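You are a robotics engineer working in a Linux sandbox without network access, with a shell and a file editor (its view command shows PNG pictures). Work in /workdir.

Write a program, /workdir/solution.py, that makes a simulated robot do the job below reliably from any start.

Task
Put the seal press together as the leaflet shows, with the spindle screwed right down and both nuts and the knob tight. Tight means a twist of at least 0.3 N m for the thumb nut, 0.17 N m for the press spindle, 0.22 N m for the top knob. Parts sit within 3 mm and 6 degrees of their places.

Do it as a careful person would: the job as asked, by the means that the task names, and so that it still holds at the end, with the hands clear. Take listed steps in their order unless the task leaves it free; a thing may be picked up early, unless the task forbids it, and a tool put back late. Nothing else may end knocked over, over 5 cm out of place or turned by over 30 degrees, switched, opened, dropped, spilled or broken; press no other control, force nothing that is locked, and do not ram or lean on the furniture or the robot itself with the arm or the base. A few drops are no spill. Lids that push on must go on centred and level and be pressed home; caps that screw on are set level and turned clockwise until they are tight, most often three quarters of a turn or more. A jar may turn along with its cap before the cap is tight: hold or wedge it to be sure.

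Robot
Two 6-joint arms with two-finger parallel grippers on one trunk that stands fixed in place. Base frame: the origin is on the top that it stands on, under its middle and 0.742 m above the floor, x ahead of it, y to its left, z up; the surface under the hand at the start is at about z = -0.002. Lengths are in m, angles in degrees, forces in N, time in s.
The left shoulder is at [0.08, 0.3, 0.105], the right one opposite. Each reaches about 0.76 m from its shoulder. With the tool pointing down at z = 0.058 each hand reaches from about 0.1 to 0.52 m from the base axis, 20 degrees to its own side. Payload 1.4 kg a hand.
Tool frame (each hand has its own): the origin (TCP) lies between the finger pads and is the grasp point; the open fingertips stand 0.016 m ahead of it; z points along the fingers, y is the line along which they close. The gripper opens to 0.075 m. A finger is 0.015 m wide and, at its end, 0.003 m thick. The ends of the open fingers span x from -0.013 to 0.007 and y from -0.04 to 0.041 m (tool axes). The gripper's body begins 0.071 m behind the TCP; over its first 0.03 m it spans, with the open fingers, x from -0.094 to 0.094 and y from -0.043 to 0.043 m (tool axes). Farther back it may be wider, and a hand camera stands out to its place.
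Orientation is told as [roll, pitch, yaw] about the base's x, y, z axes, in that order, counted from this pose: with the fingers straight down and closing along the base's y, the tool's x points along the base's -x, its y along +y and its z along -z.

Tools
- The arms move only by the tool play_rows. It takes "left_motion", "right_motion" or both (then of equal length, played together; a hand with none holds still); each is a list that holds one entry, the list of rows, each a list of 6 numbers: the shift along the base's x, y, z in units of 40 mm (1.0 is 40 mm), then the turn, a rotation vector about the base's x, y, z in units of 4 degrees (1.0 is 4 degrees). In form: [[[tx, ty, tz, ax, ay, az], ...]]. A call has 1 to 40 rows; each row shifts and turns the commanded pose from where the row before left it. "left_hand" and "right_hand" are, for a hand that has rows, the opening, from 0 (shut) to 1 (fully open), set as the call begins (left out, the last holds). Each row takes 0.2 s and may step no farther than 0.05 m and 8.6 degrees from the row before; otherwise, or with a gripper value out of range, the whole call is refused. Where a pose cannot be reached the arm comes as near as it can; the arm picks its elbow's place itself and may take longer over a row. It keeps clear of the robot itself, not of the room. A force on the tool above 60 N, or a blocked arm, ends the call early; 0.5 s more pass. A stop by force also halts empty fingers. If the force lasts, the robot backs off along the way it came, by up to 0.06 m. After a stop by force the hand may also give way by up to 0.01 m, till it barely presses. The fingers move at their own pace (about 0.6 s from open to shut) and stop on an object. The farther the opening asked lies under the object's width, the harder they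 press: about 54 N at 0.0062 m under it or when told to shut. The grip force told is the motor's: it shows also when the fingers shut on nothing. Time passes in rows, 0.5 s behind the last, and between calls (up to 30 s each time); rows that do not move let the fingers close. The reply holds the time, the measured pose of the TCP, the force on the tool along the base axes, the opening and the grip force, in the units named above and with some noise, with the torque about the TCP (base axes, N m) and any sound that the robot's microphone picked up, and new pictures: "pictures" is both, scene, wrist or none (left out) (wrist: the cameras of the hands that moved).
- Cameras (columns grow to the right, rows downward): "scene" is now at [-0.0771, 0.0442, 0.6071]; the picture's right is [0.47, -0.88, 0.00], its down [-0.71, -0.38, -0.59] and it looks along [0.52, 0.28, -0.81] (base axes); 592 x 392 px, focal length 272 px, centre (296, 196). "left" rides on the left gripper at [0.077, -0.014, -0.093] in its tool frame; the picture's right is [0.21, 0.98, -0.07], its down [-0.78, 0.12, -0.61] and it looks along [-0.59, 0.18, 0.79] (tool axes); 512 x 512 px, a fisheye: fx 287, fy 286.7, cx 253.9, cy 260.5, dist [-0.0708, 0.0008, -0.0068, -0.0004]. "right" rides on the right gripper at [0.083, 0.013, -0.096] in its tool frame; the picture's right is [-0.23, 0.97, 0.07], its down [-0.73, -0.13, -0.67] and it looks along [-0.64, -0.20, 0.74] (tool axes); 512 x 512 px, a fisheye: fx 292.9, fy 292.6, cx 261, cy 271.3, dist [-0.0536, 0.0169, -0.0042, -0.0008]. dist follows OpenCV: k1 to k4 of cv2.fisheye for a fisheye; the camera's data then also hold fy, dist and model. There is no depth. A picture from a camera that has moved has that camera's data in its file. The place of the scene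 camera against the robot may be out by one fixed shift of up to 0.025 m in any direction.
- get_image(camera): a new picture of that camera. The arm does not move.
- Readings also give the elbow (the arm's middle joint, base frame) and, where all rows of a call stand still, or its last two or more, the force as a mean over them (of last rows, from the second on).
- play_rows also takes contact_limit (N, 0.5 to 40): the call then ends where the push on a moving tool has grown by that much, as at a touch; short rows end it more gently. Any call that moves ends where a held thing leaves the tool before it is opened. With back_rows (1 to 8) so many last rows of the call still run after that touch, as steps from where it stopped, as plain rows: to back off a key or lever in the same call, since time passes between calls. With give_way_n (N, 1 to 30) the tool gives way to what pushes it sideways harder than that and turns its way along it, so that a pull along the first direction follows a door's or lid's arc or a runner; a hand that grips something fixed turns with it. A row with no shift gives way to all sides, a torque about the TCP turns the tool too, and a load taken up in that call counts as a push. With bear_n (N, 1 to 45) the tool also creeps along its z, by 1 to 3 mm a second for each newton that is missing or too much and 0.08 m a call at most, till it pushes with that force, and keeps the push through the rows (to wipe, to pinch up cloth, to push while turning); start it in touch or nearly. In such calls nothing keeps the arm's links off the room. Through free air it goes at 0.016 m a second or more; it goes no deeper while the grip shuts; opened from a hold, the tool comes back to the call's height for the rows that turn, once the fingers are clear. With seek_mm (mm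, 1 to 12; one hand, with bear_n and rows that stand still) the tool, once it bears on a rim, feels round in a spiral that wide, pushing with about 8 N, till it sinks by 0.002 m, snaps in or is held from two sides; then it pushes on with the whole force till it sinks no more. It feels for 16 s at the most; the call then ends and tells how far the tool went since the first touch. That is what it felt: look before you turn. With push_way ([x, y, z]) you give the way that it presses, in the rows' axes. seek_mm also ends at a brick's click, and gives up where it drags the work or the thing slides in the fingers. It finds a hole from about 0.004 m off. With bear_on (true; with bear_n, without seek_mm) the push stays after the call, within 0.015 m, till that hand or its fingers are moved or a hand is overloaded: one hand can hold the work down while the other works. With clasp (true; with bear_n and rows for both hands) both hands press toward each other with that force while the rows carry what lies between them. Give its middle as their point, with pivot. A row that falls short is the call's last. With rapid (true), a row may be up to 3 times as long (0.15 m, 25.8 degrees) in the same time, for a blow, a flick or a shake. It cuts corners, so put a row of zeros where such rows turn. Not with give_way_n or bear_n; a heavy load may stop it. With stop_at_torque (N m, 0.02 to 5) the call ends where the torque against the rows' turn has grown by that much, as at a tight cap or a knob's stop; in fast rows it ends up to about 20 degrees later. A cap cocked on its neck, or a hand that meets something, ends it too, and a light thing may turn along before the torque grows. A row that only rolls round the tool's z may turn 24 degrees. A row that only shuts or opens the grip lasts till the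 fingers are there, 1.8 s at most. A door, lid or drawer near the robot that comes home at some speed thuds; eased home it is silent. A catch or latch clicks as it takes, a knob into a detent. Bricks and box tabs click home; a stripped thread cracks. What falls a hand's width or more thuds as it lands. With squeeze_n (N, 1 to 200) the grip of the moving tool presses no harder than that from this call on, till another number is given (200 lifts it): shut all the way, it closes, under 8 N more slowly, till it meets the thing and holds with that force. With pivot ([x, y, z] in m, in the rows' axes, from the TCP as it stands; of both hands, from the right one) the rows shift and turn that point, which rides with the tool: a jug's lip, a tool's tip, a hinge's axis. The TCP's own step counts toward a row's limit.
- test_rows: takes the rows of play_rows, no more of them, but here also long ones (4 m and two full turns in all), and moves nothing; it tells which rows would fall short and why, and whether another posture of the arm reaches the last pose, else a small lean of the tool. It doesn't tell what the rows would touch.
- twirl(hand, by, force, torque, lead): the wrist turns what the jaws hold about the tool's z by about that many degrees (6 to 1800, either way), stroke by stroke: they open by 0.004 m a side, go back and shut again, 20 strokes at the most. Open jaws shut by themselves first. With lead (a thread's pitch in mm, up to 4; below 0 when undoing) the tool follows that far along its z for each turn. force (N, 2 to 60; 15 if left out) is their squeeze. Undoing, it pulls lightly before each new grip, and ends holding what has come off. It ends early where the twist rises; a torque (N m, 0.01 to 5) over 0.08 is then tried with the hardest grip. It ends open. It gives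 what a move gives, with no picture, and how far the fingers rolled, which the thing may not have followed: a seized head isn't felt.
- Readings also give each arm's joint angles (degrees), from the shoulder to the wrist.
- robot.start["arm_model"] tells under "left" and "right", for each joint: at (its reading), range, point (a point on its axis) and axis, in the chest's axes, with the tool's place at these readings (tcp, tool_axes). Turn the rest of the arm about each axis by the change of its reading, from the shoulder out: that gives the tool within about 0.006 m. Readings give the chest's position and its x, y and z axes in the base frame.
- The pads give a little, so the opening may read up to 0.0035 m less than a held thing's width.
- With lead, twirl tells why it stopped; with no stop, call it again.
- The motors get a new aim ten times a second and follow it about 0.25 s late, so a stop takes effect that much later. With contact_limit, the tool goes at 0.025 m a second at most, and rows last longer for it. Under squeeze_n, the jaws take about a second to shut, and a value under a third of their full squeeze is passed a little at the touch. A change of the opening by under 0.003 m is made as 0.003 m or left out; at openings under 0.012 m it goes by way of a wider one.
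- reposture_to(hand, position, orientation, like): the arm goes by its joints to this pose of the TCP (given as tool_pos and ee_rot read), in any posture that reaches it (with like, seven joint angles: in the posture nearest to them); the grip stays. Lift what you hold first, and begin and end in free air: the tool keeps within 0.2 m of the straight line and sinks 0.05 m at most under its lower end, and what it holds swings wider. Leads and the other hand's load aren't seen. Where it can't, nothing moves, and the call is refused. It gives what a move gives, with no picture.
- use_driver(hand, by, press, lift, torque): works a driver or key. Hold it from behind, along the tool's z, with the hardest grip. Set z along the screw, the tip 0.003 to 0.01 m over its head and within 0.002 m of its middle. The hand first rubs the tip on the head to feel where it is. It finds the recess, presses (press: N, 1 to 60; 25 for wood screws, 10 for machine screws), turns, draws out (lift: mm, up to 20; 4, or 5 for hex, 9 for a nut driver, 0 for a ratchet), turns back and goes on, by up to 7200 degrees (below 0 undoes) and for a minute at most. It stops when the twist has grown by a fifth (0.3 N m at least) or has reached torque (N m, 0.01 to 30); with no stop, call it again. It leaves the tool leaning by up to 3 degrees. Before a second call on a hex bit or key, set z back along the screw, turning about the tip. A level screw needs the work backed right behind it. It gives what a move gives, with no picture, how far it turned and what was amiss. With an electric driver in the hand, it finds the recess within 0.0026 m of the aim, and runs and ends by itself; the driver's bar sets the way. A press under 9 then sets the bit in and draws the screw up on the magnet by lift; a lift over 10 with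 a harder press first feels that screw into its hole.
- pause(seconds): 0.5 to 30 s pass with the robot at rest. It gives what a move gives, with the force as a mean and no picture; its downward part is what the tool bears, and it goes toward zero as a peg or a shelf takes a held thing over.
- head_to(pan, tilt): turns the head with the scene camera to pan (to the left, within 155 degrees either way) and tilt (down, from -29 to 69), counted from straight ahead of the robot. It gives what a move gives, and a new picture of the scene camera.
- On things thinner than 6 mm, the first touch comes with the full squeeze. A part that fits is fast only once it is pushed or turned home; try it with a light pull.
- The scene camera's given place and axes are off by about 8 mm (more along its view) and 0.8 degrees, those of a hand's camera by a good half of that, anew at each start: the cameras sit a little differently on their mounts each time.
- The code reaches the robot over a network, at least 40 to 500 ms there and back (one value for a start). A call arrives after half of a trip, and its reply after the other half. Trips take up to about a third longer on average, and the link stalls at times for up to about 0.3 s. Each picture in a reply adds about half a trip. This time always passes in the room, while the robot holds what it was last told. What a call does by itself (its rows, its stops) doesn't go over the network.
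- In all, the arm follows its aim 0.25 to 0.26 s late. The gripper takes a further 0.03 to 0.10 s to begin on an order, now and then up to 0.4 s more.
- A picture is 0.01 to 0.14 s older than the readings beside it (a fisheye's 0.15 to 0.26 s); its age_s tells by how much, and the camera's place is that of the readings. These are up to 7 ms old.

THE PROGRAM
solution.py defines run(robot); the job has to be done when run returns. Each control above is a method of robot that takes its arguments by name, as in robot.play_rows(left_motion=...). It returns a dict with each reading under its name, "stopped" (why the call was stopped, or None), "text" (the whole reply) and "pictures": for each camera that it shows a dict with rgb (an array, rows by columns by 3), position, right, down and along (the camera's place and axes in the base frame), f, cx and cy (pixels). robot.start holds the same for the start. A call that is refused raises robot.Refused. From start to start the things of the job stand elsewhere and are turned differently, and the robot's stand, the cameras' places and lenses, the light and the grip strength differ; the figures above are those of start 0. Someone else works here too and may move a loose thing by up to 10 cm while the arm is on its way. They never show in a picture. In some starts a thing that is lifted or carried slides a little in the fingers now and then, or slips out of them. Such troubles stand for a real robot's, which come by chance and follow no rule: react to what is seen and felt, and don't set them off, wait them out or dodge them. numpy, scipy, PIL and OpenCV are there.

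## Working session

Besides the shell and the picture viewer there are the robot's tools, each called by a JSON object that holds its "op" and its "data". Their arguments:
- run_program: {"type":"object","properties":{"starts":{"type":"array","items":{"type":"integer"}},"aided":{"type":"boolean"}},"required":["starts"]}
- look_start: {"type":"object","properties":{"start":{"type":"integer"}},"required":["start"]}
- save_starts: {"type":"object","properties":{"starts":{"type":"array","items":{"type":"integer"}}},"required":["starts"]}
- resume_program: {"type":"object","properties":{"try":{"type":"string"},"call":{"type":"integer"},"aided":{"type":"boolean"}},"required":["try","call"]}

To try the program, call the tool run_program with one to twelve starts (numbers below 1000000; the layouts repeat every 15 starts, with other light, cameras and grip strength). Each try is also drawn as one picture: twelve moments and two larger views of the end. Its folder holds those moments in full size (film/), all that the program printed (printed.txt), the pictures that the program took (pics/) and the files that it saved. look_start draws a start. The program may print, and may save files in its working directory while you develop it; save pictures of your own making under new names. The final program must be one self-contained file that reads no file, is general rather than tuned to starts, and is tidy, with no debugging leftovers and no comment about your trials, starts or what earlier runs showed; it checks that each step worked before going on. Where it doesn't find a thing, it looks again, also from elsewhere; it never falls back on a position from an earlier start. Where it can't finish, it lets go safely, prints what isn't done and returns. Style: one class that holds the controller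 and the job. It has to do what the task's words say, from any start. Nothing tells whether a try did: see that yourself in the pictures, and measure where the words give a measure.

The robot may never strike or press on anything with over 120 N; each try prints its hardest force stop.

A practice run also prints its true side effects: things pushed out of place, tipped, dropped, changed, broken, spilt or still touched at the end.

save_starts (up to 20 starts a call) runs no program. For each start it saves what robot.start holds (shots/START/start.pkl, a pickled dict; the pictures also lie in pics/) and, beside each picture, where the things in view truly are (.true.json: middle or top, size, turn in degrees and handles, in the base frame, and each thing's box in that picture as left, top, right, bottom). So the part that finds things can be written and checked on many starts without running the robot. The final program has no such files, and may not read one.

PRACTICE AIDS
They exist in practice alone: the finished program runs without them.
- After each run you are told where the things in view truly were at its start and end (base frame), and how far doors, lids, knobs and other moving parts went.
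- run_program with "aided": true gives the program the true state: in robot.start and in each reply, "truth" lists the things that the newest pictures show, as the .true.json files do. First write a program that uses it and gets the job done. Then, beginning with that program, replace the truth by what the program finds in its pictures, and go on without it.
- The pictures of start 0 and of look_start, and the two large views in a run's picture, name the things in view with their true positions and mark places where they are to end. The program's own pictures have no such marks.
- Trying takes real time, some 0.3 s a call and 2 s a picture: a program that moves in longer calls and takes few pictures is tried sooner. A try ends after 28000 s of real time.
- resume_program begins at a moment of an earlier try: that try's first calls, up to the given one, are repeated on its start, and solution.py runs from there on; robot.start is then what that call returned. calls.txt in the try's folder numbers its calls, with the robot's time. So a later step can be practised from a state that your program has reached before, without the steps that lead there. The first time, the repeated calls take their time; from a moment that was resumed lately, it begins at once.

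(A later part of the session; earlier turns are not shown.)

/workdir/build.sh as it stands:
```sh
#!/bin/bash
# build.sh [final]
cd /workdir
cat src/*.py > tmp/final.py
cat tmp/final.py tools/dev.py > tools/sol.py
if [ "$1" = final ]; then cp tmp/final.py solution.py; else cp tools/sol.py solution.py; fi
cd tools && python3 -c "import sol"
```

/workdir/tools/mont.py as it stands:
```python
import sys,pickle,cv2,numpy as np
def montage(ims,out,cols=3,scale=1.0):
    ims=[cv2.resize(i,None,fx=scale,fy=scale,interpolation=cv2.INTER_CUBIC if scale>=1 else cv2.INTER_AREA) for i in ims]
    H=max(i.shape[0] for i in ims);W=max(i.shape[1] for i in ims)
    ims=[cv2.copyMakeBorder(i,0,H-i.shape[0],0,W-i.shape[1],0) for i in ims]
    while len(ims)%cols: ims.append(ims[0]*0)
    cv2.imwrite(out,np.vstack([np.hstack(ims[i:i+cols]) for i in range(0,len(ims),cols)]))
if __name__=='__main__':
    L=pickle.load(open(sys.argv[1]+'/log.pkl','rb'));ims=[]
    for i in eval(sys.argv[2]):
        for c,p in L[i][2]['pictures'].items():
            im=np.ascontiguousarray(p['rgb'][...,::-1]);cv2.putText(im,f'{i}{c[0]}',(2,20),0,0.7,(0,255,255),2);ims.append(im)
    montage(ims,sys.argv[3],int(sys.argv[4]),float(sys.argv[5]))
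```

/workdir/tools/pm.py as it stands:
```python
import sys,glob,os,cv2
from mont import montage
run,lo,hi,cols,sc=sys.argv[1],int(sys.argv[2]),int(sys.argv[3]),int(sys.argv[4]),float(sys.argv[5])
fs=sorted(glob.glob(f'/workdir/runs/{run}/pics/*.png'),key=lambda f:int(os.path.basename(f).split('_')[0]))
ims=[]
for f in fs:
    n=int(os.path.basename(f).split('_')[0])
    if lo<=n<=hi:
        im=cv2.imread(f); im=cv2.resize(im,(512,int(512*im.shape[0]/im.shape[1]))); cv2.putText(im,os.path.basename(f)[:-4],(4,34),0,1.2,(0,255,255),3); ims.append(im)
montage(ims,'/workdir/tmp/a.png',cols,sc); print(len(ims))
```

```bash
cd /workdir && ./build.sh final && wc -l solution.py && awk 'length>120' solution.py | wc -l && diff tmp/final_051.py solution.py; grep -nE "open\(|pickle|OPT|truth|TODO" solution.py; python -c "import solution; print(solution.run)"; rm -rf __pycache__; ls STOP 2>/dev/null; cp solution.py tmp/final_057.py; df -h /workdir | tail -1
```

```text
1969 solution.py
0
1226,1227c1226,1227
<         low, high = self.posture(arm, tools), self.posture(arm, pose(position=lifts) @ tools)
<         slack = np.minimum(joint_room(low), joint_room(high))
---
>         way = np.array([self.posture(arm, pose(position=share * lifts) @ tools) for share in (0, 0.3, 0.6, 1)])
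>         low, slack = way[0], joint_room(way).min(0)
1234c1234
<             room = room_between(*self.body(arm, [*low[good], *high[good]], width), obstacles).reshape(2, -1).min(0)
---
>             room = np.min([room_between(*self.body(arm, postures[good], width), obstacles) for postures in way], 0)
<function run at 0x7f01c30c4d60>
/dev/vda        252G   22G   61G  26% /
```

{"op": "run_program", "data": {"starts": [176,177,178,179,180,181,182,183,185,186,187,188]}}

```text
start 176: the program ran to its end; ended at 1983 s after 1080 calls; force stops 0; side effects: none; picture: runs/057_start176/film.png
truly, at the start (base frame, m): counter die middle [0.524, -0.326, 0.009], turned 15.0 degrees; spring sleeve middle [0.133, -0.016, 0.017], turned 29.0 degrees; spring sleeve middle [0.669, -0.254, 0.017], turned 30.0 degrees; die plate middle [0.308, 0.097, 0.017], turned 152.0 degrees; press bridge middle [0.115, -0.135, 0.011], turned 148.0 degrees; fly arm middle [0.468, -0.057, 0.014], turned 168.0 degrees; thumb nut middle [0.192, 0.053, 0.008], turned 45.0 degrees; thumb nut middle [0.571, -0.267, 0.008], turned -21.0 degrees; press spindle middle [0.596, -0.141, 0.016], turned 15.0 degrees; top knob middle [0.246, 0.244, 0.014], turned -96.0 degrees; spindle block middle [0.494, -0.224, 0.018], turned -17.0 degrees; leaflet middle [0.553, 0.114, 0.134], turned -42.0 degrees
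truly, at the end (base frame, m): counter die middle [0.339, -0.133, 0.026], turned 158.0 degrees; spring sleeve middle [0.387, -0.175, 0.04], turned -13.0 degrees; spring sleeve middle [0.289, -0.091, 0.04], turned 64.0 degrees; die plate middle [0.338, -0.133, 0.061], turned -41.0 degrees; press bridge middle [0.337, -0.133, 0.099], turned -41.0 degrees; fly arm middle [0.337, -0.133, 0.146], turned 169.0 degrees; thumb nut middle [0.387, -0.175, 0.114], turned -7.0 degrees; thumb nut middle [0.289, -0.091, 0.114], turned -1.0 degrees; press spindle middle [0.337, -0.133, 0.115], turned 78.0 degrees; top knob middle [0.337, -0.133, 0.157], turned -2.0 degrees; spindle block middle [0.494, -0.224, 0.018], turned -17.0 degrees
The seal press is put together.

start 177: the program ran to its end; ended at 1944 s after 1148 calls; force stops 0; side effects: none; picture: runs/057_start177/film.png
truly, at the start (base frame, m): counter die middle [0.521, -0.504, 0.005], turned 30.0 degrees; spring sleeve middle [0.174, 0.084, 0.013], turned -28.0 degrees; die plate middle [0.448, -0.115, 0.013], turned -54.0 degrees; press bridge middle [0.165, -0.096, 0.007], turned -152.0 degrees; fly arm middle [0.738, -0.32, 0.01], turned -104.0 degrees; thumb nut middle [0.258, -0.364, 0.004], turned 70.0 degrees; thumb nut middle [0.07, 0.048, 0.004], turned -2.0 degrees; press spindle middle [0.509, -0.401, 0.011], turned -83.0 degrees; top knob middle [0.256, 0.004, 0.01], turned 149.0 degrees; spindle block middle [0.533, -0.35, 0.014], turned -73.0 degrees; leaflet middle [0.587, -0.007, 0.133], turned -54.0 degrees
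truly, at the end (base frame, m): counter die middle [0.355, -0.21, 0.021], turned 29.0 degrees; spring sleeve middle [0.317, -0.162, 0.035], turned 151.0 degrees; spring sleeve middle [0.393, -0.258, 0.035], turned -110.0 degrees; die plate middle [0.354, -0.21, 0.055], turned -51.0 degrees; press bridge middle [0.354, -0.21, 0.09], turned 129.0 degrees; fly arm middle [0.355, -0.209, 0.135], turned -169.0 degrees; thumb nut middle [0.394, -0.257, 0.105], turned -11.0 degrees; thumb nut middle [0.316, -0.163, 0.105], turned 82.0 degrees; press spindle middle [0.354, -0.21, 0.105], turned 102.0 degrees; top knob middle [0.354, -0.21, 0.145], turned 143.0 degrees; spindle block middle [0.533, -0.35, 0.014], turned -73.0 degrees
Trouble: the right arm stopped in row 4 (right hand): the held thing left the tool; the commanded pose is now the measured one.
Trouble: the right arm stopped in row 10 (right hand): the held thing left the tool; the commanded pose is now the measured one.
Trouble: the fly arm is not where it was.
The seal press is put together.

start 178: the program ran to its end; ended at 1692 s after 895 calls; force stops 0; side effects: none; picture: runs/057_start178/film.png
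truly, at the start (base frame, m): counter die middle [0.11, 0.085, 0.006], turned -139.0 degrees; spring sleeve middle [0.07, -0.089, 0.014], turned 166.0 degrees; spring sleeve middle [0.486, -0.433, 0.014], turned 65.0 degrees; die plate middle [0.497, -0.27, 0.014], turned -88.0 degrees; press bridge middle [0.316, 0.217, 0.008], turned -145.0 degrees; fly arm middle [0.421, -0.078, 0.011], turned 57.0 degrees; thumb nut middle [0.262, -0.279, 0.005], turned -168.0 degrees; thumb nut middle [0.33, -0.388, 0.005], turned -103.0 degrees; press spindle middle [0.411, -0.215, 0.013], turned 3.0 degrees; top knob middle [0.204, -0.08, 0.011], turned -142.0 degrees; spindle block middle [0.348, -0.308, 0.015], turned 36.0 degrees; leaflet middle [0.654, -0.142, 0.133], turned -85.0 degrees
truly, at the end (base frame, m): counter die middle [0.297, -0.118, 0.022], turned 157.0 degrees; spring sleeve middle [0.303, -0.18, 0.036], turned 127.0 degrees; spring sleeve middle [0.292, -0.056, 0.036], turned -132.0 degrees; die plate middle [0.298, -0.118, 0.056], turned -85.0 degrees; press bridge middle [0.298, -0.118, 0.092], turned -85.0 degrees; fly arm middle [0.298, -0.118, 0.138], turned 66.0 degrees; thumb nut middle [0.303, -0.179, 0.107], turned -27.0 degrees; thumb nut middle [0.292, -0.056, 0.107], turned 74.0 degrees; press spindle middle [0.298, -0.118, 0.108], turned 156.0 degrees; top knob middle [0.298, -0.118, 0.148], turned 22.0 degrees; spindle block middle [0.348, -0.308, 0.015], turned 36.0 degrees
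Trouble: the fly arm is not where it was.
The seal press is put together.

start 179: the program ran to its end; ended at 1700 s after 976 calls; force stops 0; side effects: none; picture: runs/057_start179/film.png
truly, at the start (base frame, m): counter die middle [0.171, 0.14, 0.003], turned -99.0 degrees; spring sleeve middle [0.386, -0.004, 0.011], turned 90.0 degrees; spring sleeve middle [0.069, -0.088, 0.011], turned -91.0 degrees; die plate middle [0.555, 0.245, 0.011], turned -116.0 degrees; press bridge middle [0.404, 0.475, 0.005], turned 44.0 degrees; fly arm middle [0.221, -0.136, 0.007], turned -145.0 degrees; thumb nut middle [0.475, 0.094, 0.002], turned -92.0 degrees; thumb nut middle [0.07, 0.127, 0.002], turned -120.0 degrees; press spindle middle [0.267, 0.005, 0.009], turned -110.0 degrees; top knob middle [0.412, 0.295, 0.008], turned -52.0 degrees; leaflet middle [0.543, -0.081, 0.134], turned -139.0 degrees; spindle block middle [0.185, 0.001, 0.011], turned -92.0 degrees
truly, at the end (base frame, m): counter die middle [0.312, 0.152, 0.019], turned -68.0 degrees; die plate middle [0.311, 0.151, 0.053], turned 41.0 degrees; press bridge middle [0.311, 0.152, 0.089], turned 41.0 degrees; fly arm middle [0.311, 0.152, 0.134], turned 4.0 degrees; thumb nut middle [0.264, 0.111, 0.104], turned 106.0 degrees; thumb nut middle [0.358, 0.193, 0.104], turned 122.0 degrees; press spindle middle [0.311, 0.152, 0.105], turned 93.0 degrees; top knob middle [0.311, 0.152, 0.145], turned 139.0 degrees; spindle block middle [0.185, 0.001, 0.011], turned -92.0 degrees
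Trouble: the fingers met something at the nut.
Trouble: the spindle is held end for end.
Trouble: the spindle is held end for end.
The seal press is put together.

start 180: the program ran to its end; ended at 1846 s after 1005 calls; force stops 0; side effects: none; picture: runs/057_start180/film.png
truly, at the start (base frame, m): counter die middle [0.233, 0.085, 0.006], turned -48.0 degrees; spring sleeve middle [0.654, 0.193, 0.014], turned -17.0 degrees; spring sleeve middle [0.098, -0.004, 0.014], turned 104.0 degrees; die plate middle [0.244, 0.224, 0.014], turned 58.0 degrees; press bridge middle [0.612, 0.515, 0.008], turned 173.0 degrees; fly arm middle [0.314, -0.038, 0.01], turned -122.0 degrees; thumb nut middle [0.473, 0.364, 0.005], turned 141.0 degrees; thumb nut middle [0.06, 0.137, 0.005], turned 29.0 degrees; press spindle middle [0.186, 0.02, 0.034], turned -139.0 degrees; top knob middle [0.415, 0.289, 0.011], turned 62.0 degrees; spindle block middle [0.186, 0.02, 0.014], turned -150.0 degrees; leaflet middle [0.685, 0.015, 0.139], turned -132.0 degrees
truly, at the end (base frame, m): counter die middle [0.37, 0.166, 0.021], turned -48.0 degrees; spring sleeve middle [0.33, 0.126, 0.034], turned -21.0 degrees; spring sleeve middle [0.412, 0.206, 0.034], turned -176.0 degrees; die plate middle [0.37, 0.165, 0.052], turned 44.0 degrees; press bridge middle [0.37, 0.166, 0.086], turned -135.0 degrees; fly arm middle [0.371, 0.166, 0.128], turned -17.0 degrees; thumb nut middle [0.33, 0.126, 0.1], turned -171.0 degrees; thumb nut middle [0.412, 0.206, 0.1], turned 143.0 degrees; press spindle middle [0.37, 0.166, 0.1], turned -105.0 degrees; top knob middle [0.37, 0.166, 0.138], turned -79.0 degrees; spindle block middle [0.187, 0.018, 0.014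], turned -150.0 degrees
Trouble: the fingers met something at the sleeve.
Trouble: the left arm stopped in row 5 (left hand): the held thing left the tool; the commanded pose is now the measured one.
Trouble: the left arm stopped in row 5 (left hand): the held thing left the tool; the commanded pose is now the measured one.
The seal press is put together.

start 181: the program ran to its end; ended at 1915 s after 1133 calls; force stops 0; side effects: none; picture: runs/057_start181/film.png
truly, at the start (base frame, m): counter die middle [0.079, 0.157, 0.009], turned 40.0 degrees; spring sleeve middle [0.565, -0.179, 0.017], turned 21.0 degrees; spring sleeve middle [0.189, -0.006, 0.017], turned 43.0 degrees; die plate middle [0.686, -0.294, 0.017], turned 41.0 degrees; press bridge middle [0.246, 0.065, 0.011], turned -41.0 degrees; fly arm middle [0.318, -0.29, 0.013], turned -78.0 degrees; thumb nut middle [0.469, -0.275, 0.008], turned -36.0 degrees; thumb nut middle [0.516, -0.345, 0.008], turned -39.0 degrees; press spindle middle [0.519, -0.103, 0.016], turned -153.0 degrees; top knob middle [0.198, -0.162, 0.014], turned -78.0 degrees; spindle block middle [0.556, -0.268, 0.018], turned -26.0 degrees; leaflet middle [0.59, 0.079, 0.141], turned -45.0 degrees
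truly, at the end (base frame, m): counter die middle [0.386, -0.164, 0.026], turned -17.0 degrees; spring sleeve middle [0.435, -0.209, 0.041], turned 35.0 degrees; spring sleeve middle [0.338, -0.119, 0.041], turned 115.0 degrees; die plate middle [0.386, -0.164, 0.062], turned -44.0 degrees; press bridge middle [0.386, -0.165, 0.1], turned 137.0 degrees; fly arm middle [0.386, -0.165, 0.149], turned -6.0 degrees; thumb nut middle [0.434, -0.209, 0.116], turned -85.0 degrees; thumb nut middle [0.338, -0.119, 0.116], turned -29.0 degrees; press spindle middle [0.386, -0.165, 0.117], turned 85.0 degrees; top knob middle [0.386, -0.165, 0.16], turned -30.0 degrees; spindle block middle [0.556, -0.268, 0.018], turned -26.0 degrees
Trouble: the fingers met something at the die.
Trouble: the right arm met something.
Trouble: the right arm met something.
Trouble: the right arm stopped in row 7 (right hand): the held thing left the tool; the commanded pose is now the measured one.
Trouble: the knob is not in the fingers.
The seal press is put together.

start 182: the program ran to its end; ended at 1284 s after 750 calls; force stops 0; side effects: none; picture: runs/057_start182/film.png
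truly, at the start (base frame, m): counter die middle [0.285, -0.45, 0.0], turned -60.0 degrees; spring sleeve middle [0.129, 0.124, 0.008], turned 12.0 degrees; spring sleeve middle [0.202, -0.15, 0.008], turned 24.0 degrees; die plate middle [0.205, 0.199, 0.008], turned -66.0 degrees; press bridge middle [0.407, 0.152, 0.002], turned 68.0 degrees; fly arm middle [0.435, -0.304, 0.004], turned -74.0 degrees; thumb nut middle [0.182, -0.206, -0.001], turned -84.0 degrees; thumb nut middle [0.217, -0.393, -0.001], turned -99.0 degrees; press spindle middle [0.275, -0.291, 0.006], turned 162.0 degrees; top knob middle [0.329, -0.026, 0.005], turned 150.0 degrees; spindle block middle [0.322, -0.36, 0.008], turned -39.0 degrees; leaflet middle [0.59, -0.272, 0.126], turned -86.0 degrees
truly, at the end (base frame, m): counter die middle [0.281, -0.163, 0.016], turned -10.0 degrees; spring sleeve middle [0.281, -0.103, 0.029], turned 4.0 degrees; spring sleeve middle [0.281, -0.224, 0.029], turned -55.0 degrees; die plate middle [0.28, -0.163, 0.049], turned -90.0 degrees; press bridge middle [0.281, -0.162, 0.084], turned 91.0 degrees; fly arm middle [0.281, -0.161, 0.128], turned 23.0 degrees; thumb nut middle [0.281, -0.223, 0.098], turned 41.0 degrees; thumb nut middle [0.281, -0.102, 0.098], turned 149.0 degrees; press spindle middle [0.281, -0.162, 0.099], turned -67.0 degrees; top knob middle [0.281, -0.162, 0.138], turned 156.0 degrees; spindle block middle [0.322, -0.36, 0.008], turned -39.0 degrees; leaflet middle [0.59, -0.272, 0.126], turned -86.0 degrees
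The seal press is put together.

start 183: the program ran to its end; ended at 1490 s after 778 calls; force stops 0; side effects: none; picture: runs/057_start183/film.png
truly, at the start (base frame, m): counter die middle [0.211, -0.237, 0.007], turned -135.0 degrees; spring sleeve middle [0.346, -0.497, 0.015], turned 87.0 degrees; spring sleeve middle [0.163, 0.009, 0.015], turned -61.0 degrees; die plate middle [0.43, -0.106, 0.015], turned -154.0 degrees; press bridge middle [0.222, 0.254, 0.009], turned -57.0 degrees; fly arm middle [0.49, -0.261, 0.011], turned -96.0 degrees; thumb nut middle [0.314, 0.162, 0.006], turned -79.0 degrees; thumb nut middle [0.191, -0.397, 0.006], turned -86.0 degrees; press spindle middle [0.326, -0.385, 0.013], turned 143.0 degrees; top knob middle [0.086, 0.015, 0.012], turned 138.0 degrees; spindle block middle [0.37, -0.282, 0.015], turned -81.0 degrees; leaflet middle [0.622, -0.007, 0.122], turned -84.0 degrees
truly, at the end (base frame, m): counter die middle [0.31, -0.097, 0.023], turned -113.0 degrees; spring sleeve middle [0.304, -0.033, 0.038], turned -178.0 degrees; spring sleeve middle [0.317, -0.161, 0.038], turned 157.0 degrees; die plate middle [0.31, -0.098, 0.058], turned -84.0 degrees; press bridge middle [0.311, -0.097, 0.096], turned -85.0 degrees; fly arm middle [0.311, -0.097, 0.143], turned -113.0 degrees; thumb nut middle [0.316, -0.161, 0.111], turned 87.0 degrees; thumb nut middle [0.304, -0.033, 0.111], turned 180.0 degrees; press spindle middle [0.311, -0.097, 0.112], turned 156.0 degrees; top knob middle [0.311, -0.097, 0.153], turned -153.0 degrees; spindle block middle [0.37, -0.282, 0.015], turned -81.0 degrees
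The seal press is put together.

start 185: the program ran to its end; ended at 1657 s after 1064 calls; force stops 0; side effects: none; picture: runs/057_start185/film.png
truly, at the start (base frame, m): counter die middle [0.387, -0.062, 0.003], turned 96.0 degrees; spring sleeve middle [0.611, -0.351, 0.011], turned 87.0 degrees; spring sleeve middle [0.348, 0.103, 0.011], turned 4.0 degrees; die plate middle [0.212, -0.172, 0.011], turned -55.0 degrees; press bridge middle [0.235, 0.207, 0.005], turned 44.0 degrees; fly arm middle [0.516, -0.134, 0.008], turned -43.0 degrees; thumb nut middle [0.408, -0.155, 0.002], turned -49.0 degrees; thumb nut middle [0.353, -0.292, 0.002], turned -6.0 degrees; press spindle middle [0.446, -0.263, 0.033], turned 62.0 degrees; top knob middle [0.239, 0.016, 0.008], turned 142.0 degrees; spindle block middle [0.446, -0.263, 0.012], turned -39.0 degrees; leaflet middle [0.54, 0.13, 0.121], turned -52.0 degrees
truly, at the end (base frame, m): counter die middle [0.311, -0.13, 0.019], turned 93.0 degrees; spring sleeve middle [0.273, -0.082, 0.033], turned 153.0 degrees; spring sleeve middle [0.348, -0.179, 0.033], turned 79.0 degrees; die plate middle [0.31, -0.13, 0.053], turned 128.0 degrees; press bridge middle [0.311, -0.131, 0.088], turned -52.0 degrees; fly arm middle [0.311, -0.13, 0.133], turned 49.0 degrees; thumb nut middle [0.349, -0.178, 0.103], turned -111.0 degrees; thumb nut middle [0.272, -0.083, 0.103], turned 35.0 degrees; press spindle middle [0.311, -0.131, 0.104], turned -42.0 degrees; top knob middle [0.311, -0.131, 0.144], turned 108.0 degrees; spindle block middle [0.448, -0.262, 0.012], turned -39.0 degrees
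Trouble: the sleeve is not where it was.
Trouble: the right arm stopped in row 10 (right hand): the held thing left the tool; the commanded pose is now the measured one.
The seal press is put together.

start 186: the program ran to its end; ended at 1265 s after 708 calls; force stops 0; side effects: none; picture: runs/057_start186/film.png
truly, at the start (base frame, m): counter die middle [0.391, 0.502, 0.002], turned -108.0 degrees; spring sleeve middle [0.128, 0.117, 0.009], turned 46.0 degrees; spring sleeve middle [0.246, -0.142, 0.009], turned 171.0 degrees; die plate middle [0.119, 0.528, 0.009], turned 140.0 degrees; press bridge middle [0.198, 0.405, 0.004], turned 167.0 degrees; fly arm middle [0.37, 0.152, 0.006], turned 125.0 degrees; thumb nut middle [0.132, -0.017, 0.001], turned -54.0 degrees; thumb nut middle [0.246, 0.011, 0.001], turned 98.0 degrees; press spindle middle [0.325, -0.035, 0.03], turned -30.0 degrees; top knob middle [0.396, 0.306, 0.006], turned 93.0 degrees; leaflet middle [0.599, 0.12, 0.135], turned -88.0 degrees; spindle block middle [0.325, -0.035, 0.01], turned -55.0 degrees
truly, at the end (base frame, m): counter die middle [0.263, 0.192, 0.017], turned -168.0 degrees; spring sleeve middle [0.263, 0.251, 0.03], turned 124.0 degrees; die plate middle [0.262, 0.191, 0.049], turned -91.0 degrees; press bridge middle [0.263, 0.191, 0.084], turned 89.0 degrees; fly arm middle [0.263, 0.191, 0.127], turned 118.0 degrees; thumb nut middle [0.263, 0.251, 0.098], turned 121.0 degrees; thumb nut middle [0.262, 0.133, 0.098], turned -124.0 degrees; press spindle middle [0.263, 0.191, 0.099], turned -61.0 degrees; top knob middle [0.263, 0.191, 0.137], turned -157.0 degrees; spindle block middle [0.328, -0.038, 0.01], turned -54.0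 degrees
The seal press is put together.

start 187: the program ran to its end; ended at 1584 s after 969 calls; force stops 0; side effects: none; picture: runs/057_start187/film.png
truly, at the start (base frame, m): counter die middle [0.469, -0.339, 0.007], turned -168.0 degrees; spring sleeve middle [0.114, -0.125, 0.015], turned 160.0 degrees; spring sleeve middle [0.714, -0.287, 0.015], turned -159.0 degrees; die plate middle [0.148, 0.004, 0.015], turned -56.0 degrees; press bridge middle [0.224, 0.128, 0.009], turned -61.0 degrees; fly arm middle [0.27, -0.292, 0.011], turned -52.0 degrees; thumb nut middle [0.295, -0.194, 0.006], turned -138.0 degrees; thumb nut middle [0.449, -0.117, 0.006], turned 138.0 degrees; press spindle middle [0.536, -0.175, 0.014], turned -16.0 degrees; top knob middle [0.324, -0.031, 0.012], turned 123.0 degrees; spindle block middle [0.505, -0.255, 0.016], turned -47.0 degrees; leaflet middle [0.62, 0.058, 0.126], turned -46.0 degrees
truly, at the end (base frame, m): counter die middle [0.338, -0.14, 0.023], turned -170.0 degrees; spring sleeve middle [0.386, -0.183, 0.038], turned 120.0 degrees; spring sleeve middle [0.292, -0.097, 0.038], turned -78.0 degrees; die plate middle [0.338, -0.14, 0.058], turned 137.0 degrees; press bridge middle [0.339, -0.14, 0.095], turned 137.0 degrees; fly arm middle [0.339, -0.14, 0.141], turned -12.0 degrees; thumb nut middle [0.385, -0.183, 0.11], turned -118.0 degrees; thumb nut middle [0.292, -0.098, 0.11], turned -109.0 degrees; press spindle middle [0.339, -0.14, 0.111], turned -13.0 degrees; top knob middle [0.339, -0.14, 0.152], turned 61.0 degrees; spindle block middle [0.505, -0.255, 0.016], turned -47.0 degrees
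Trouble: the spindle is not where it was.
The seal press is put together.

start 188: the program ran to its end; ended at 1379 s after 811 calls; force stops 0; side effects: none; picture: runs/057_start188/film.png
truly, at the start (base frame, m): counter die middle [0.62, -0.306, -0.001], turned 92.0 degrees; spring sleeve middle [0.172, -0.124, 0.007], turned -172.0 degrees; spring sleeve middle [0.237, 0.183, 0.007], turned -78.0 degrees; die plate middle [0.255, 0.071, 0.007], turned 94.0 degrees; press bridge middle [0.412, -0.039, 0.001], turned 21.0 degrees; fly arm middle [0.64, -0.176, 0.003], turned 127.0 degrees; thumb nut middle [0.36, -0.267, -0.002], turned 170.0 degrees; thumb nut middle [0.333, -0.333, -0.002], turned 118.0 degrees; press spindle middle [0.487, -0.093, 0.027], turned 66.0 degrees; top knob middle [0.252, -0.24, 0.004], turned 144.0 degrees; spindle block middle [0.487, -0.093, 0.007], turned -25.0 degrees; leaflet middle [0.581, 0.097, 0.123], turned -42.0 degrees
truly, at the end (base frame, m): counter die middle [0.315, -0.12, 0.014], turned 127.0 degrees; spring sleeve middle [0.356, -0.16, 0.027], turned 96.0 degrees; spring sleeve middle [0.274, -0.081, 0.027], turned -105.0 degrees; die plate middle [0.315, -0.12, 0.045], turned -45.0 degrees; press bridge middle [0.315, -0.12, 0.079], turned -45.0 degrees; fly arm middle [0.315, -0.12, 0.121], turned 158.0 degrees; thumb nut middle [0.356, -0.161, 0.093], turned 131.0 degrees; thumb nut middle [0.274, -0.08, 0.093], turned 87.0 degrees; press spindle middle [0.315, -0.12, 0.093], turned 157.0 degrees; top knob middle [0.315, -0.12, 0.131], turned 79.0 degrees
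The seal press is put together.
```

```bash
cd /workdir/tools && python pm.py 057_start181 0 2000 14 0.2
```

```text
163
```

View /workdir/tmp/a.png

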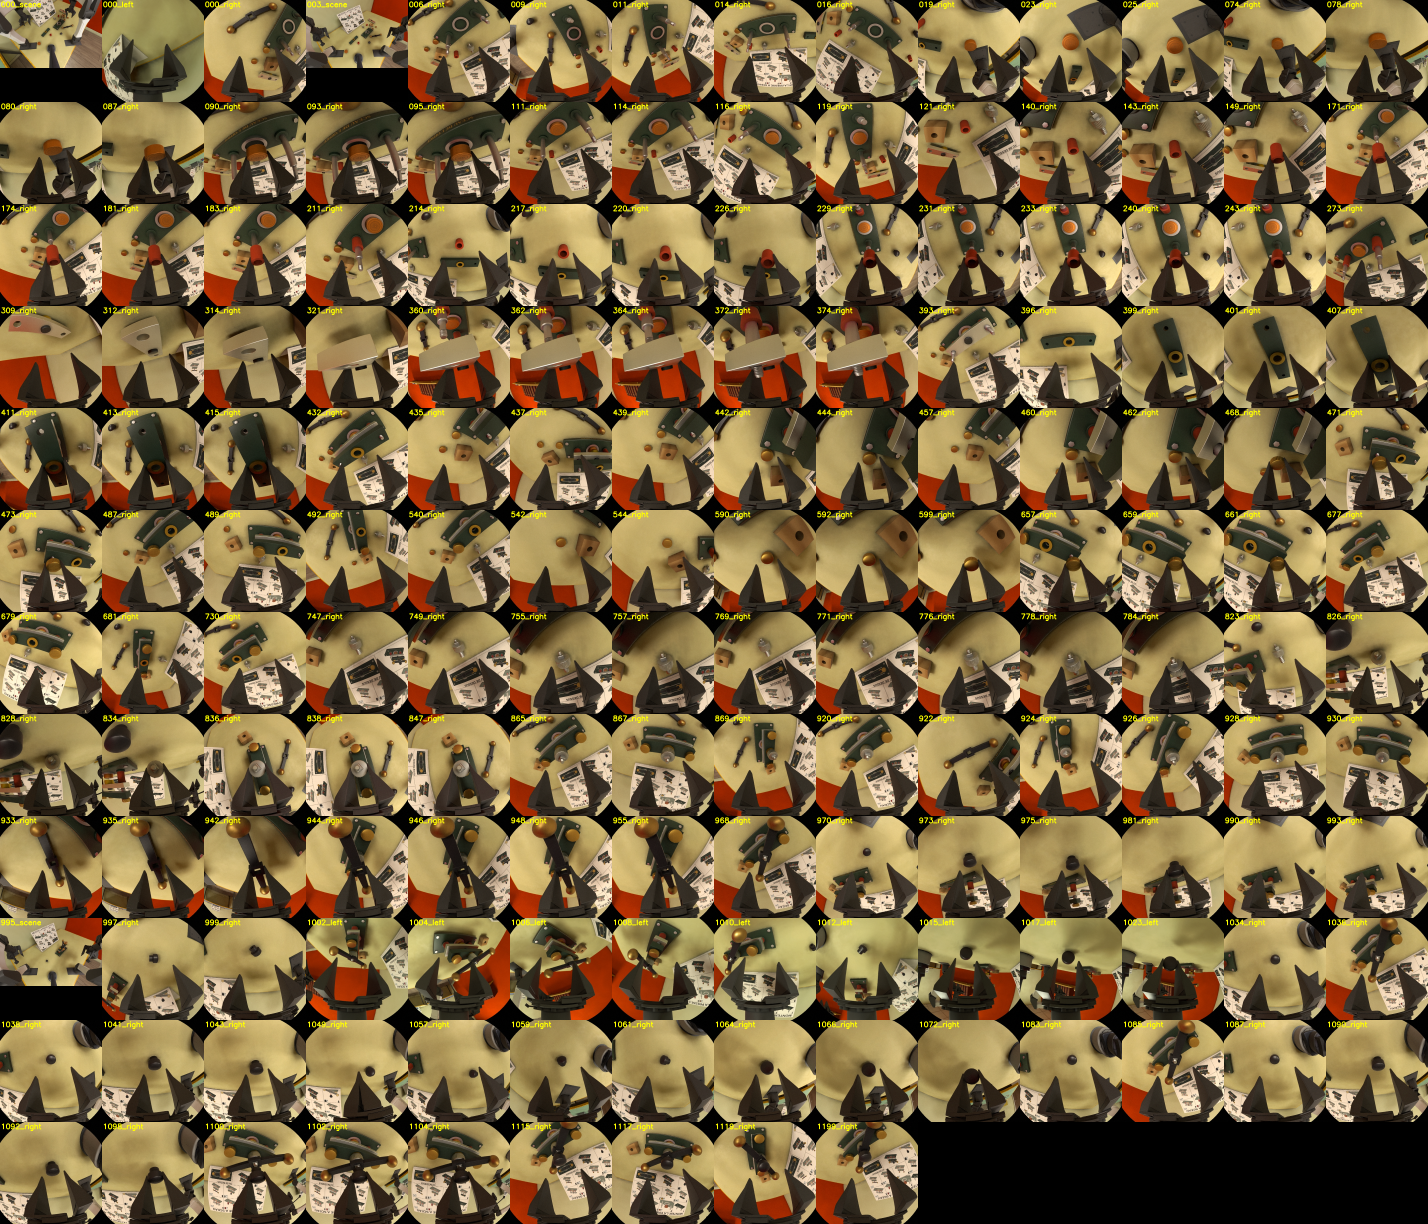

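```bash
cd /workdir/tools && python pm.py 057_start179 0 2000 14 0.2 && cp ../tmp/a.png ../tmp/b.png && python pm.py 057_start177 0 2000 14 0.2 && cp ../tmp/a.png ../tmp/c.png
```

```text
133
152
```

View /workdir/tmp/b.png

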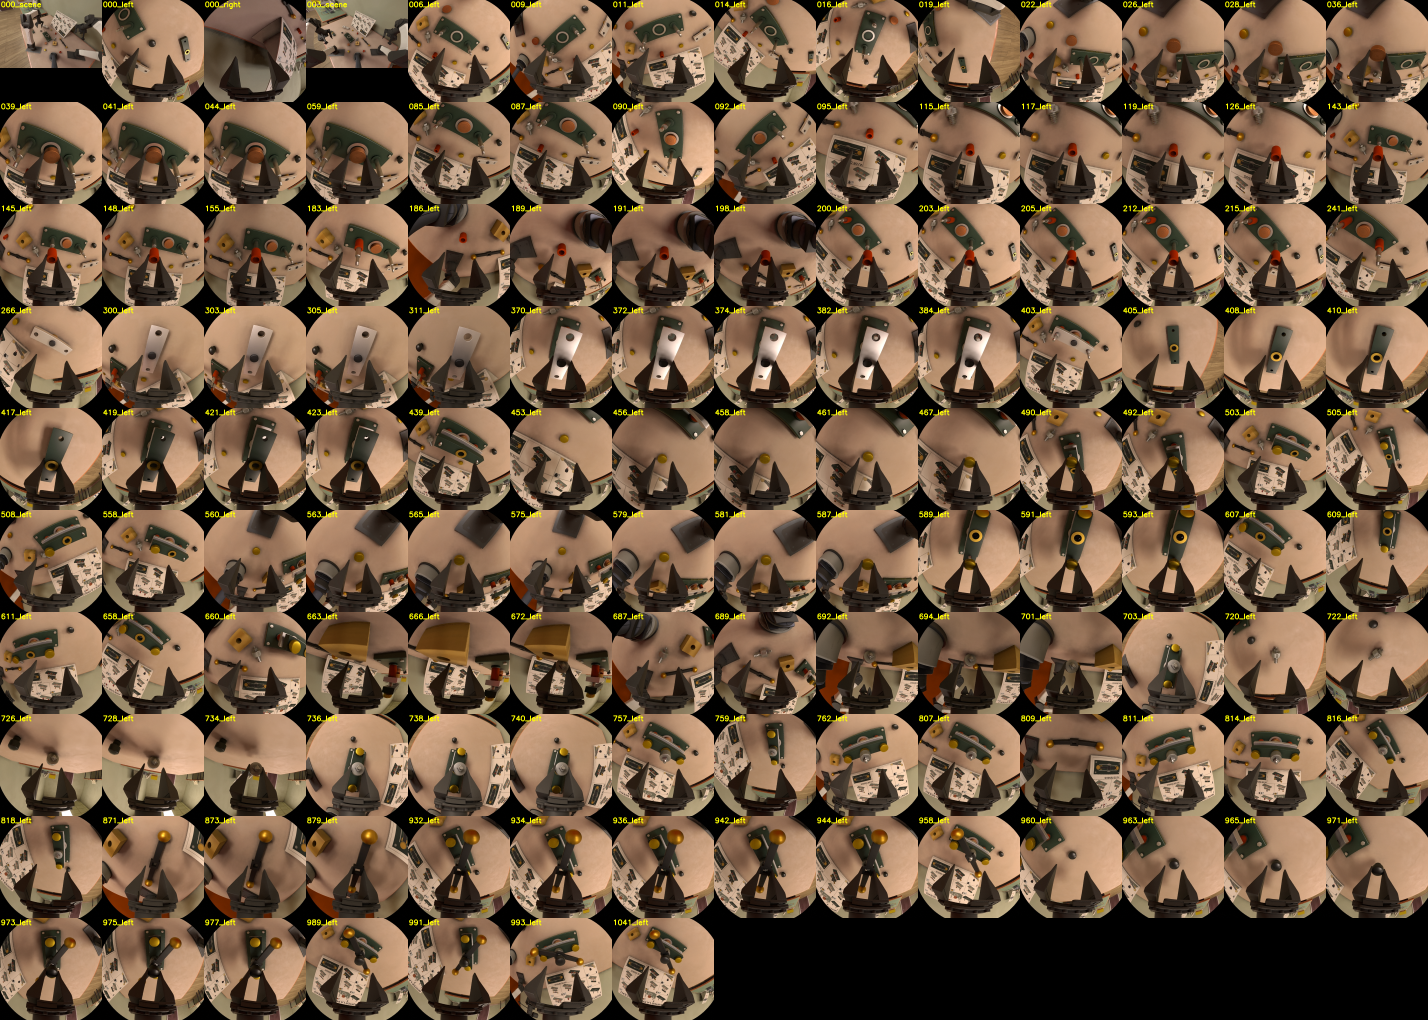

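View /workdir/tmp/c.png

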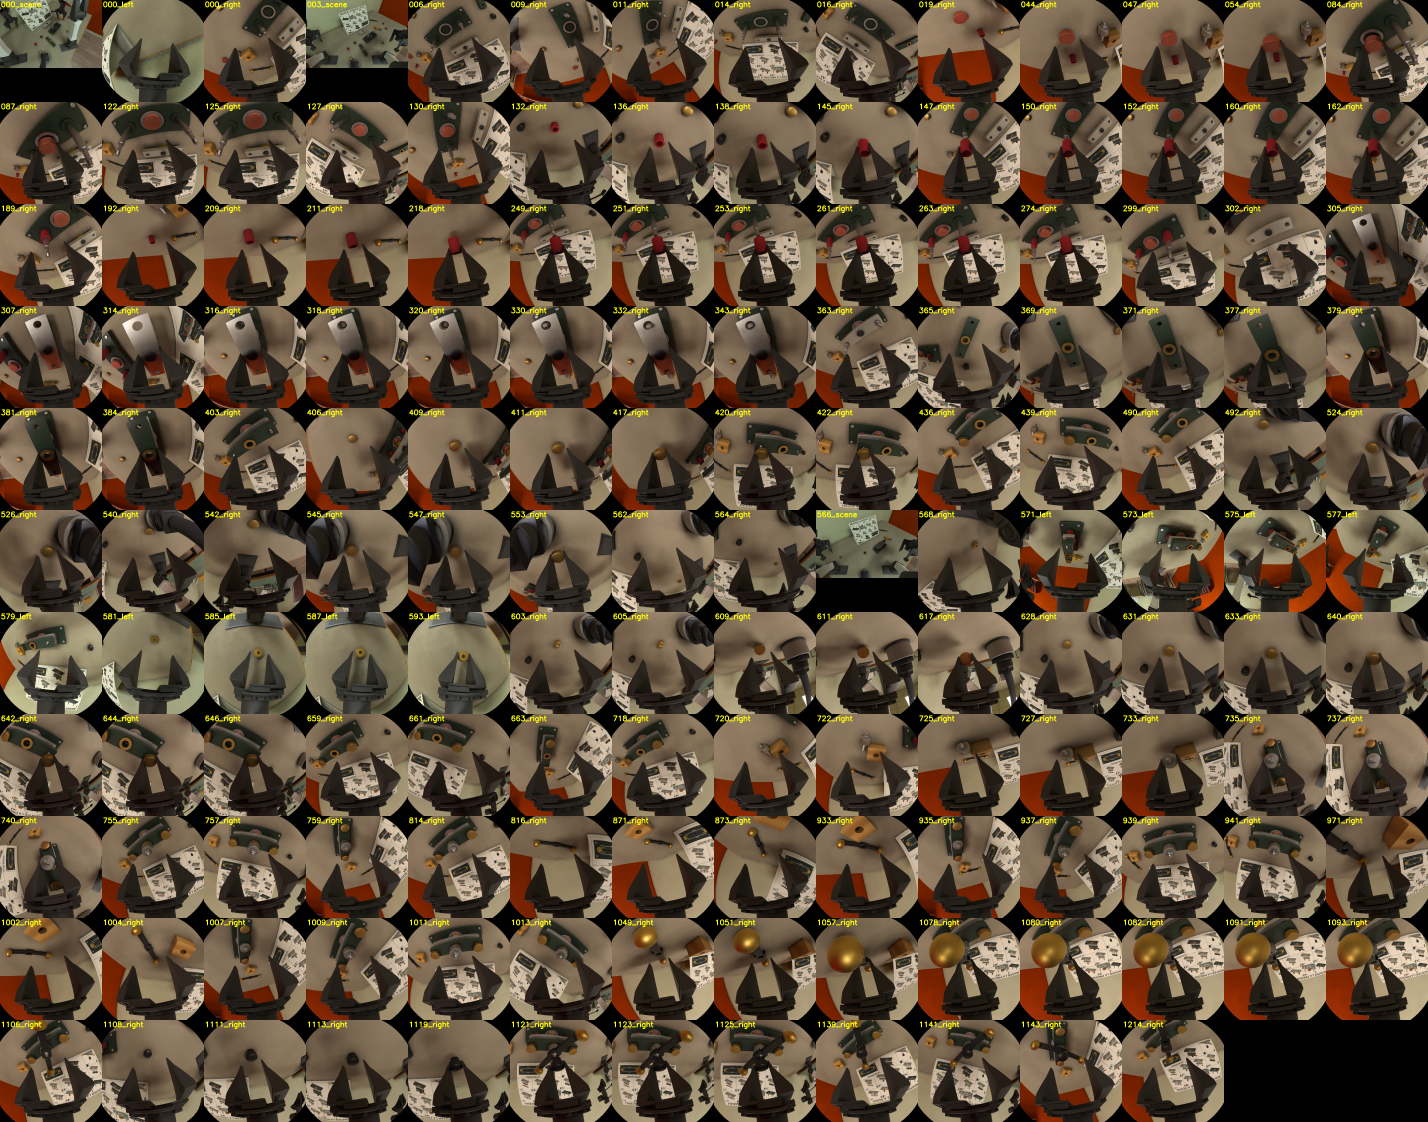

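```bash
cd /workdir/tools && python - <<'E'
import cv2,numpy as np
from mont import montage
ims=[]
for n in (660,666,672,689,701,703,734,736):
    im=cv2.imread(f'/workdir/runs/057_start179/pics/{n}_left.png')[130:330,156:356]
    im=(255*(cv2.resize(im,None,fx=1.7,fy=1.7,interpolation=cv2.INTER_CUBIC)/255.)**0.65).astype(np.uint8); cv2.putText(im,str(n),(2,20),0,0.7,(0,255,255),2); ims.append(im)
montage(ims,'/workdir/tmp/a.png',4)
E
ls *.py | tr '\n' ' '; grep -ln "end_for_end\|AtLoad" *.py; grep -n "def end_for_end" -A6 ../src/*.py
```

```text
arr.py c1.py c2.py c3.py c4.py c5.py cal1.py cal2.py cl.py cmpg.py d1.py d2.py d3.py d4.py da.py db.py dc.py dd1.py dd2.py dd3.py dd4.py dd5.py dd6.py dev.py dr.py drops.py dt.py e1.py e2.py ed.py ex.py f1.py f2.py f3.py f4.py f5.py f6.py f7.py f8.py fb.py fm.py ft.py g1.py gates.py h1.py h2.py h3.py h4.py h5.py h6.py h7.py h8.py hs.py hw.py hx.py j1.py jt.py k1.py l1.py l2.py lay.py lf1.py lf2.py lf3.py lib.py ln.py ln2.py m1.py mc.py mcd.py mce.py mcf.py mcg.py mock.py mont.py off.py opt.py opt_base.py opt_exp.py opt_inspect.py pm.py r2.py r3.py replay.py rf.py rp.py s1.py s2.py s3.py sa.py sb.py sc.py sd1.py sd2.py sd3.py sd4.py sd5.py sd6.py seatmc.py shapes.py show.py sl2.py sl3.py sol.py sp.py sq.py sq2.py st.py t1.py t2.py t3.py t4.py t5.py tab.py tv1.py tv2.py tw.py tx.py ty.py v1.py v2.py vis.py zoom.py replay.py
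sol.py
t4.py
../src/50_core.py:153:    def end_for_end(self, thing):
../src/50_core.py-154-        return self.place(thing) @ shift(z=2 * WAISTS[thing.kind] * self.mm) @ turn(X, np.pi)
../src/50_core.py-155-
../src/50_core.py-156-    def solids(self, things):
../src/50_core.py-157-        return [part for thing in things for part in moved(SHAPES[thing.kind], self.place(thing), self.size)]
../src/50_core.py-158-
../src/50_core.py-159-    def leaflet_and_wall(self):
```

View /workdir/tmp/a.png

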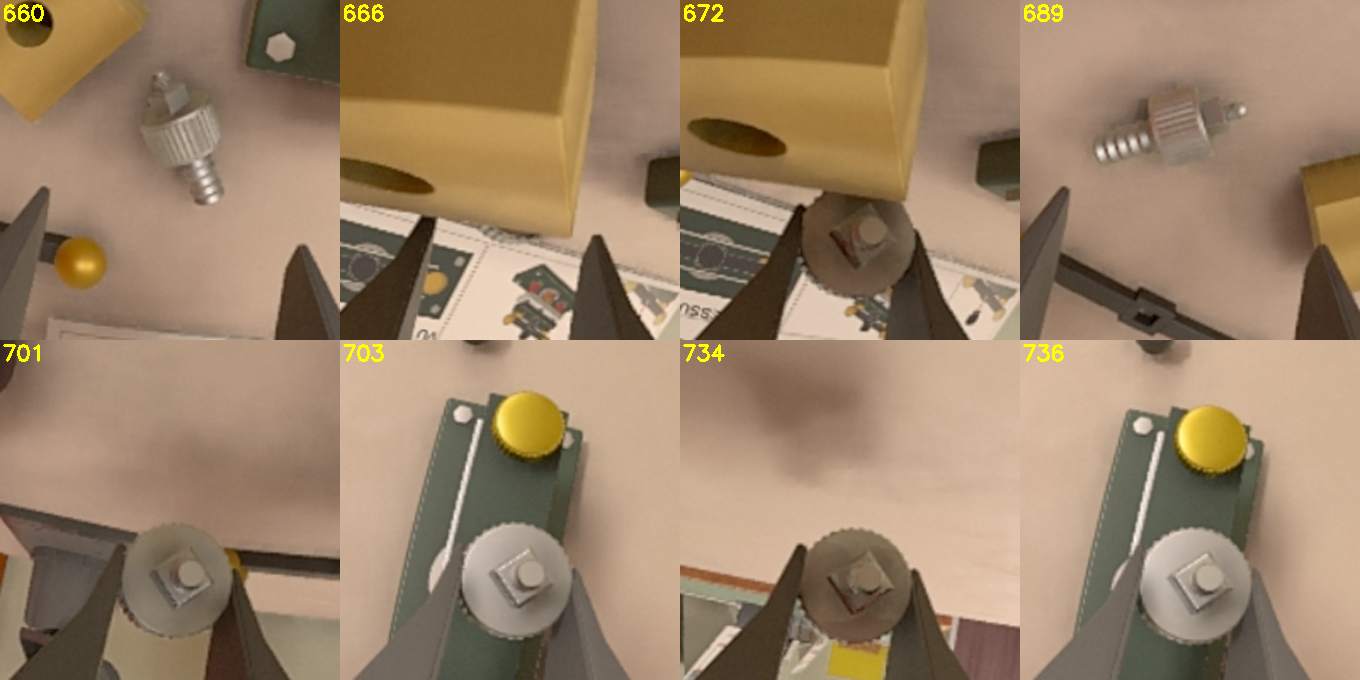

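```bash
cd /workdir/tools && cat t4.py; ls -d ../runs/047*; grep -h "TROUBLE" ../runs/047*/dev.txt | cut -c1-200; grep -l "end for end" ../runs/*/printed.txt; sed -n '/def match/,/def sight_all/p' ../src/50_core.py
```

```text
from replay import *
for run,n in (('043_start112',406),('043_start112',408),('043_start112',410),('043_start113',584),('043_start113',586)):
    j=replay(run,n,AtLoad);a,t,p=j.arm,j.arm.held,j.pic;print(run,n,'dev',j.robot.worst)
    last,first=j.place(t),j.tool(a)@a.seized
    for name,place in (('last',last),('first',first)):
        for spread in ((.7,.7,.7,.5,.5,.5),(1.5,1,1.5,1,2,1),(3,1,3,1,3,1),(8,1,8,1,9,1)):
            j.expect(t,place,spread);f=j.trace(t,p);P=j.camera(p)@rescaled(f.frame,j.size)
            print('  ',name,spread,round(f.score,2),round(f.support.sum()),((P-first)[:3,3]/MM).round(1),(gap(first,P)[3:5]/DEG).round(1))
../runs/047_start116
[32 1037s] !!! TROUBLE the spindle is held end for end @ fit>take>sight_load
../runs/047_start116/printed.txt
../runs/057_start179/printed.txt
    def match(self, picture, shape, view, free, around=()):
        """The best fit of a shape near where view(state) expects it in the camera's axes."""
        frame = prior = view(self.mean)
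        slopes = self.linearise(lambda state: gap(prior, view(state)))[1]
        doubt = slopes @ self.doubt @ slopes.T + np.diag(np.square([0.3 * MM] * 3 + [0.15 * DEG] * 3))
        marks, random = outline(shape, inverse(prior)[:3, 3], around), np.random.default_rng(0)
        edges = find_edges(picture, marks, prior, 2, free)
        if edges is None:
            return None
        blur = np.sqrt(np.percentile(((edges.slopes @ doubt) * edges.slopes).sum(1), 80))
        shares, reaches = ((2, 0.4, 0.1), (8, 5, 3)) if blur > 4 else ((2,), (4, 3))
        for share in shares:
            count = int(np.clip(share * blur ** 2 / 2, 3 * len(shares), 60))
            steps = random.multivariate_normal(np.zeros(6), share * doubt, count)
            steps[0] = 0
            fits = [fit_outline(picture, marks, nudge(frame, step), prior, 4 * doubt, reaches, free) for step in steps]
            if not any(fits):
                return None
            frame = max(filter(None, fits), key=lambda fit: fit.support.sum() * fit.score).frame
            marks = outline(shape, inverse(frame)[:3, 3], around)
        return fit_outline(picture, marks, frame, prior, 9 * doubt, (3, 2, 2), free)

    @staticmethod
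    def fit_noise(fit, size_error):
        sight = inverse(fit.frame)[:3, 3] * size_error
        noise = 2 * np.linalg.inv(fit.knowledge + np.eye(6)) + np.diag(np.square([0.1 * MM] * 3 + [0.05 * DEG] * 3))
        noise[:3, :3] += np.outer(sight, sight)
        return noise

    def view_of(self, thing, picture):
        """For a state, the pose in the camera's axes that a thing of size 1 would need to look like this one."""
        return lambda state: rescaled(inverse(self.camera(picture, state)) @ self.place(thing, state),
                                      1 / state[..., self.size_slot])

    def take_in(self, thing, picture, fit):
        view, noise = self.view_of(thing, picture), self.fit_noise(fit, 0.008 if thing.kind in ROUND else 0.002)
        return self.learn(lambda state: gap(fit.frame, view(state)), noise, 40)

    def trace(self, thing, picture):
        """The fit of a thing's outline near where it is expected, or None if it is hidden."""
        others = self.solids(other for other in self.kit if other.found and other is not thing)
        others += self.leaflet_and_wall()
        around = moved(others, rescaled(inverse(self.place(thing)), 1 / self.size), 1 / self.size)
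        fit = self.match(picture, SHAPES[thing.kind], self.view_of(thing, picture), picture["free"], around)
        return fit if fit and fit.shown > 0.3 and fit.length.sum() > (40 if picture["arm"] else 20) else None

    def sight(self, thing, picture, least=None):
        """Looks for a thing where it is expected and learns from it. Tells whether it is there; None if hidden."""
        fit = self.trace(thing, picture)
        return fit and bool(fit.score > (least or 0.8 * CLEAR[thing.kind])) and self.take_in(thing, picture, fit)

    def sight_parts(self, picture, reach=0.3):
        """Sights what lies near the camera. A loose thing that isn't at its place no longer counts as found."""
        eye, held = self.camera(picture)[:3, 3], picture["arm"] and picture["arm"].held
        for thing in self.kit[1:]:
            if thing.found and thing is not held and norm(self.middle(thing) - eye) < reach:
                thing.found = self.sight(thing, picture) is not False or thing.fitted

    def sight_all(self, picture, reach=0.3):
```

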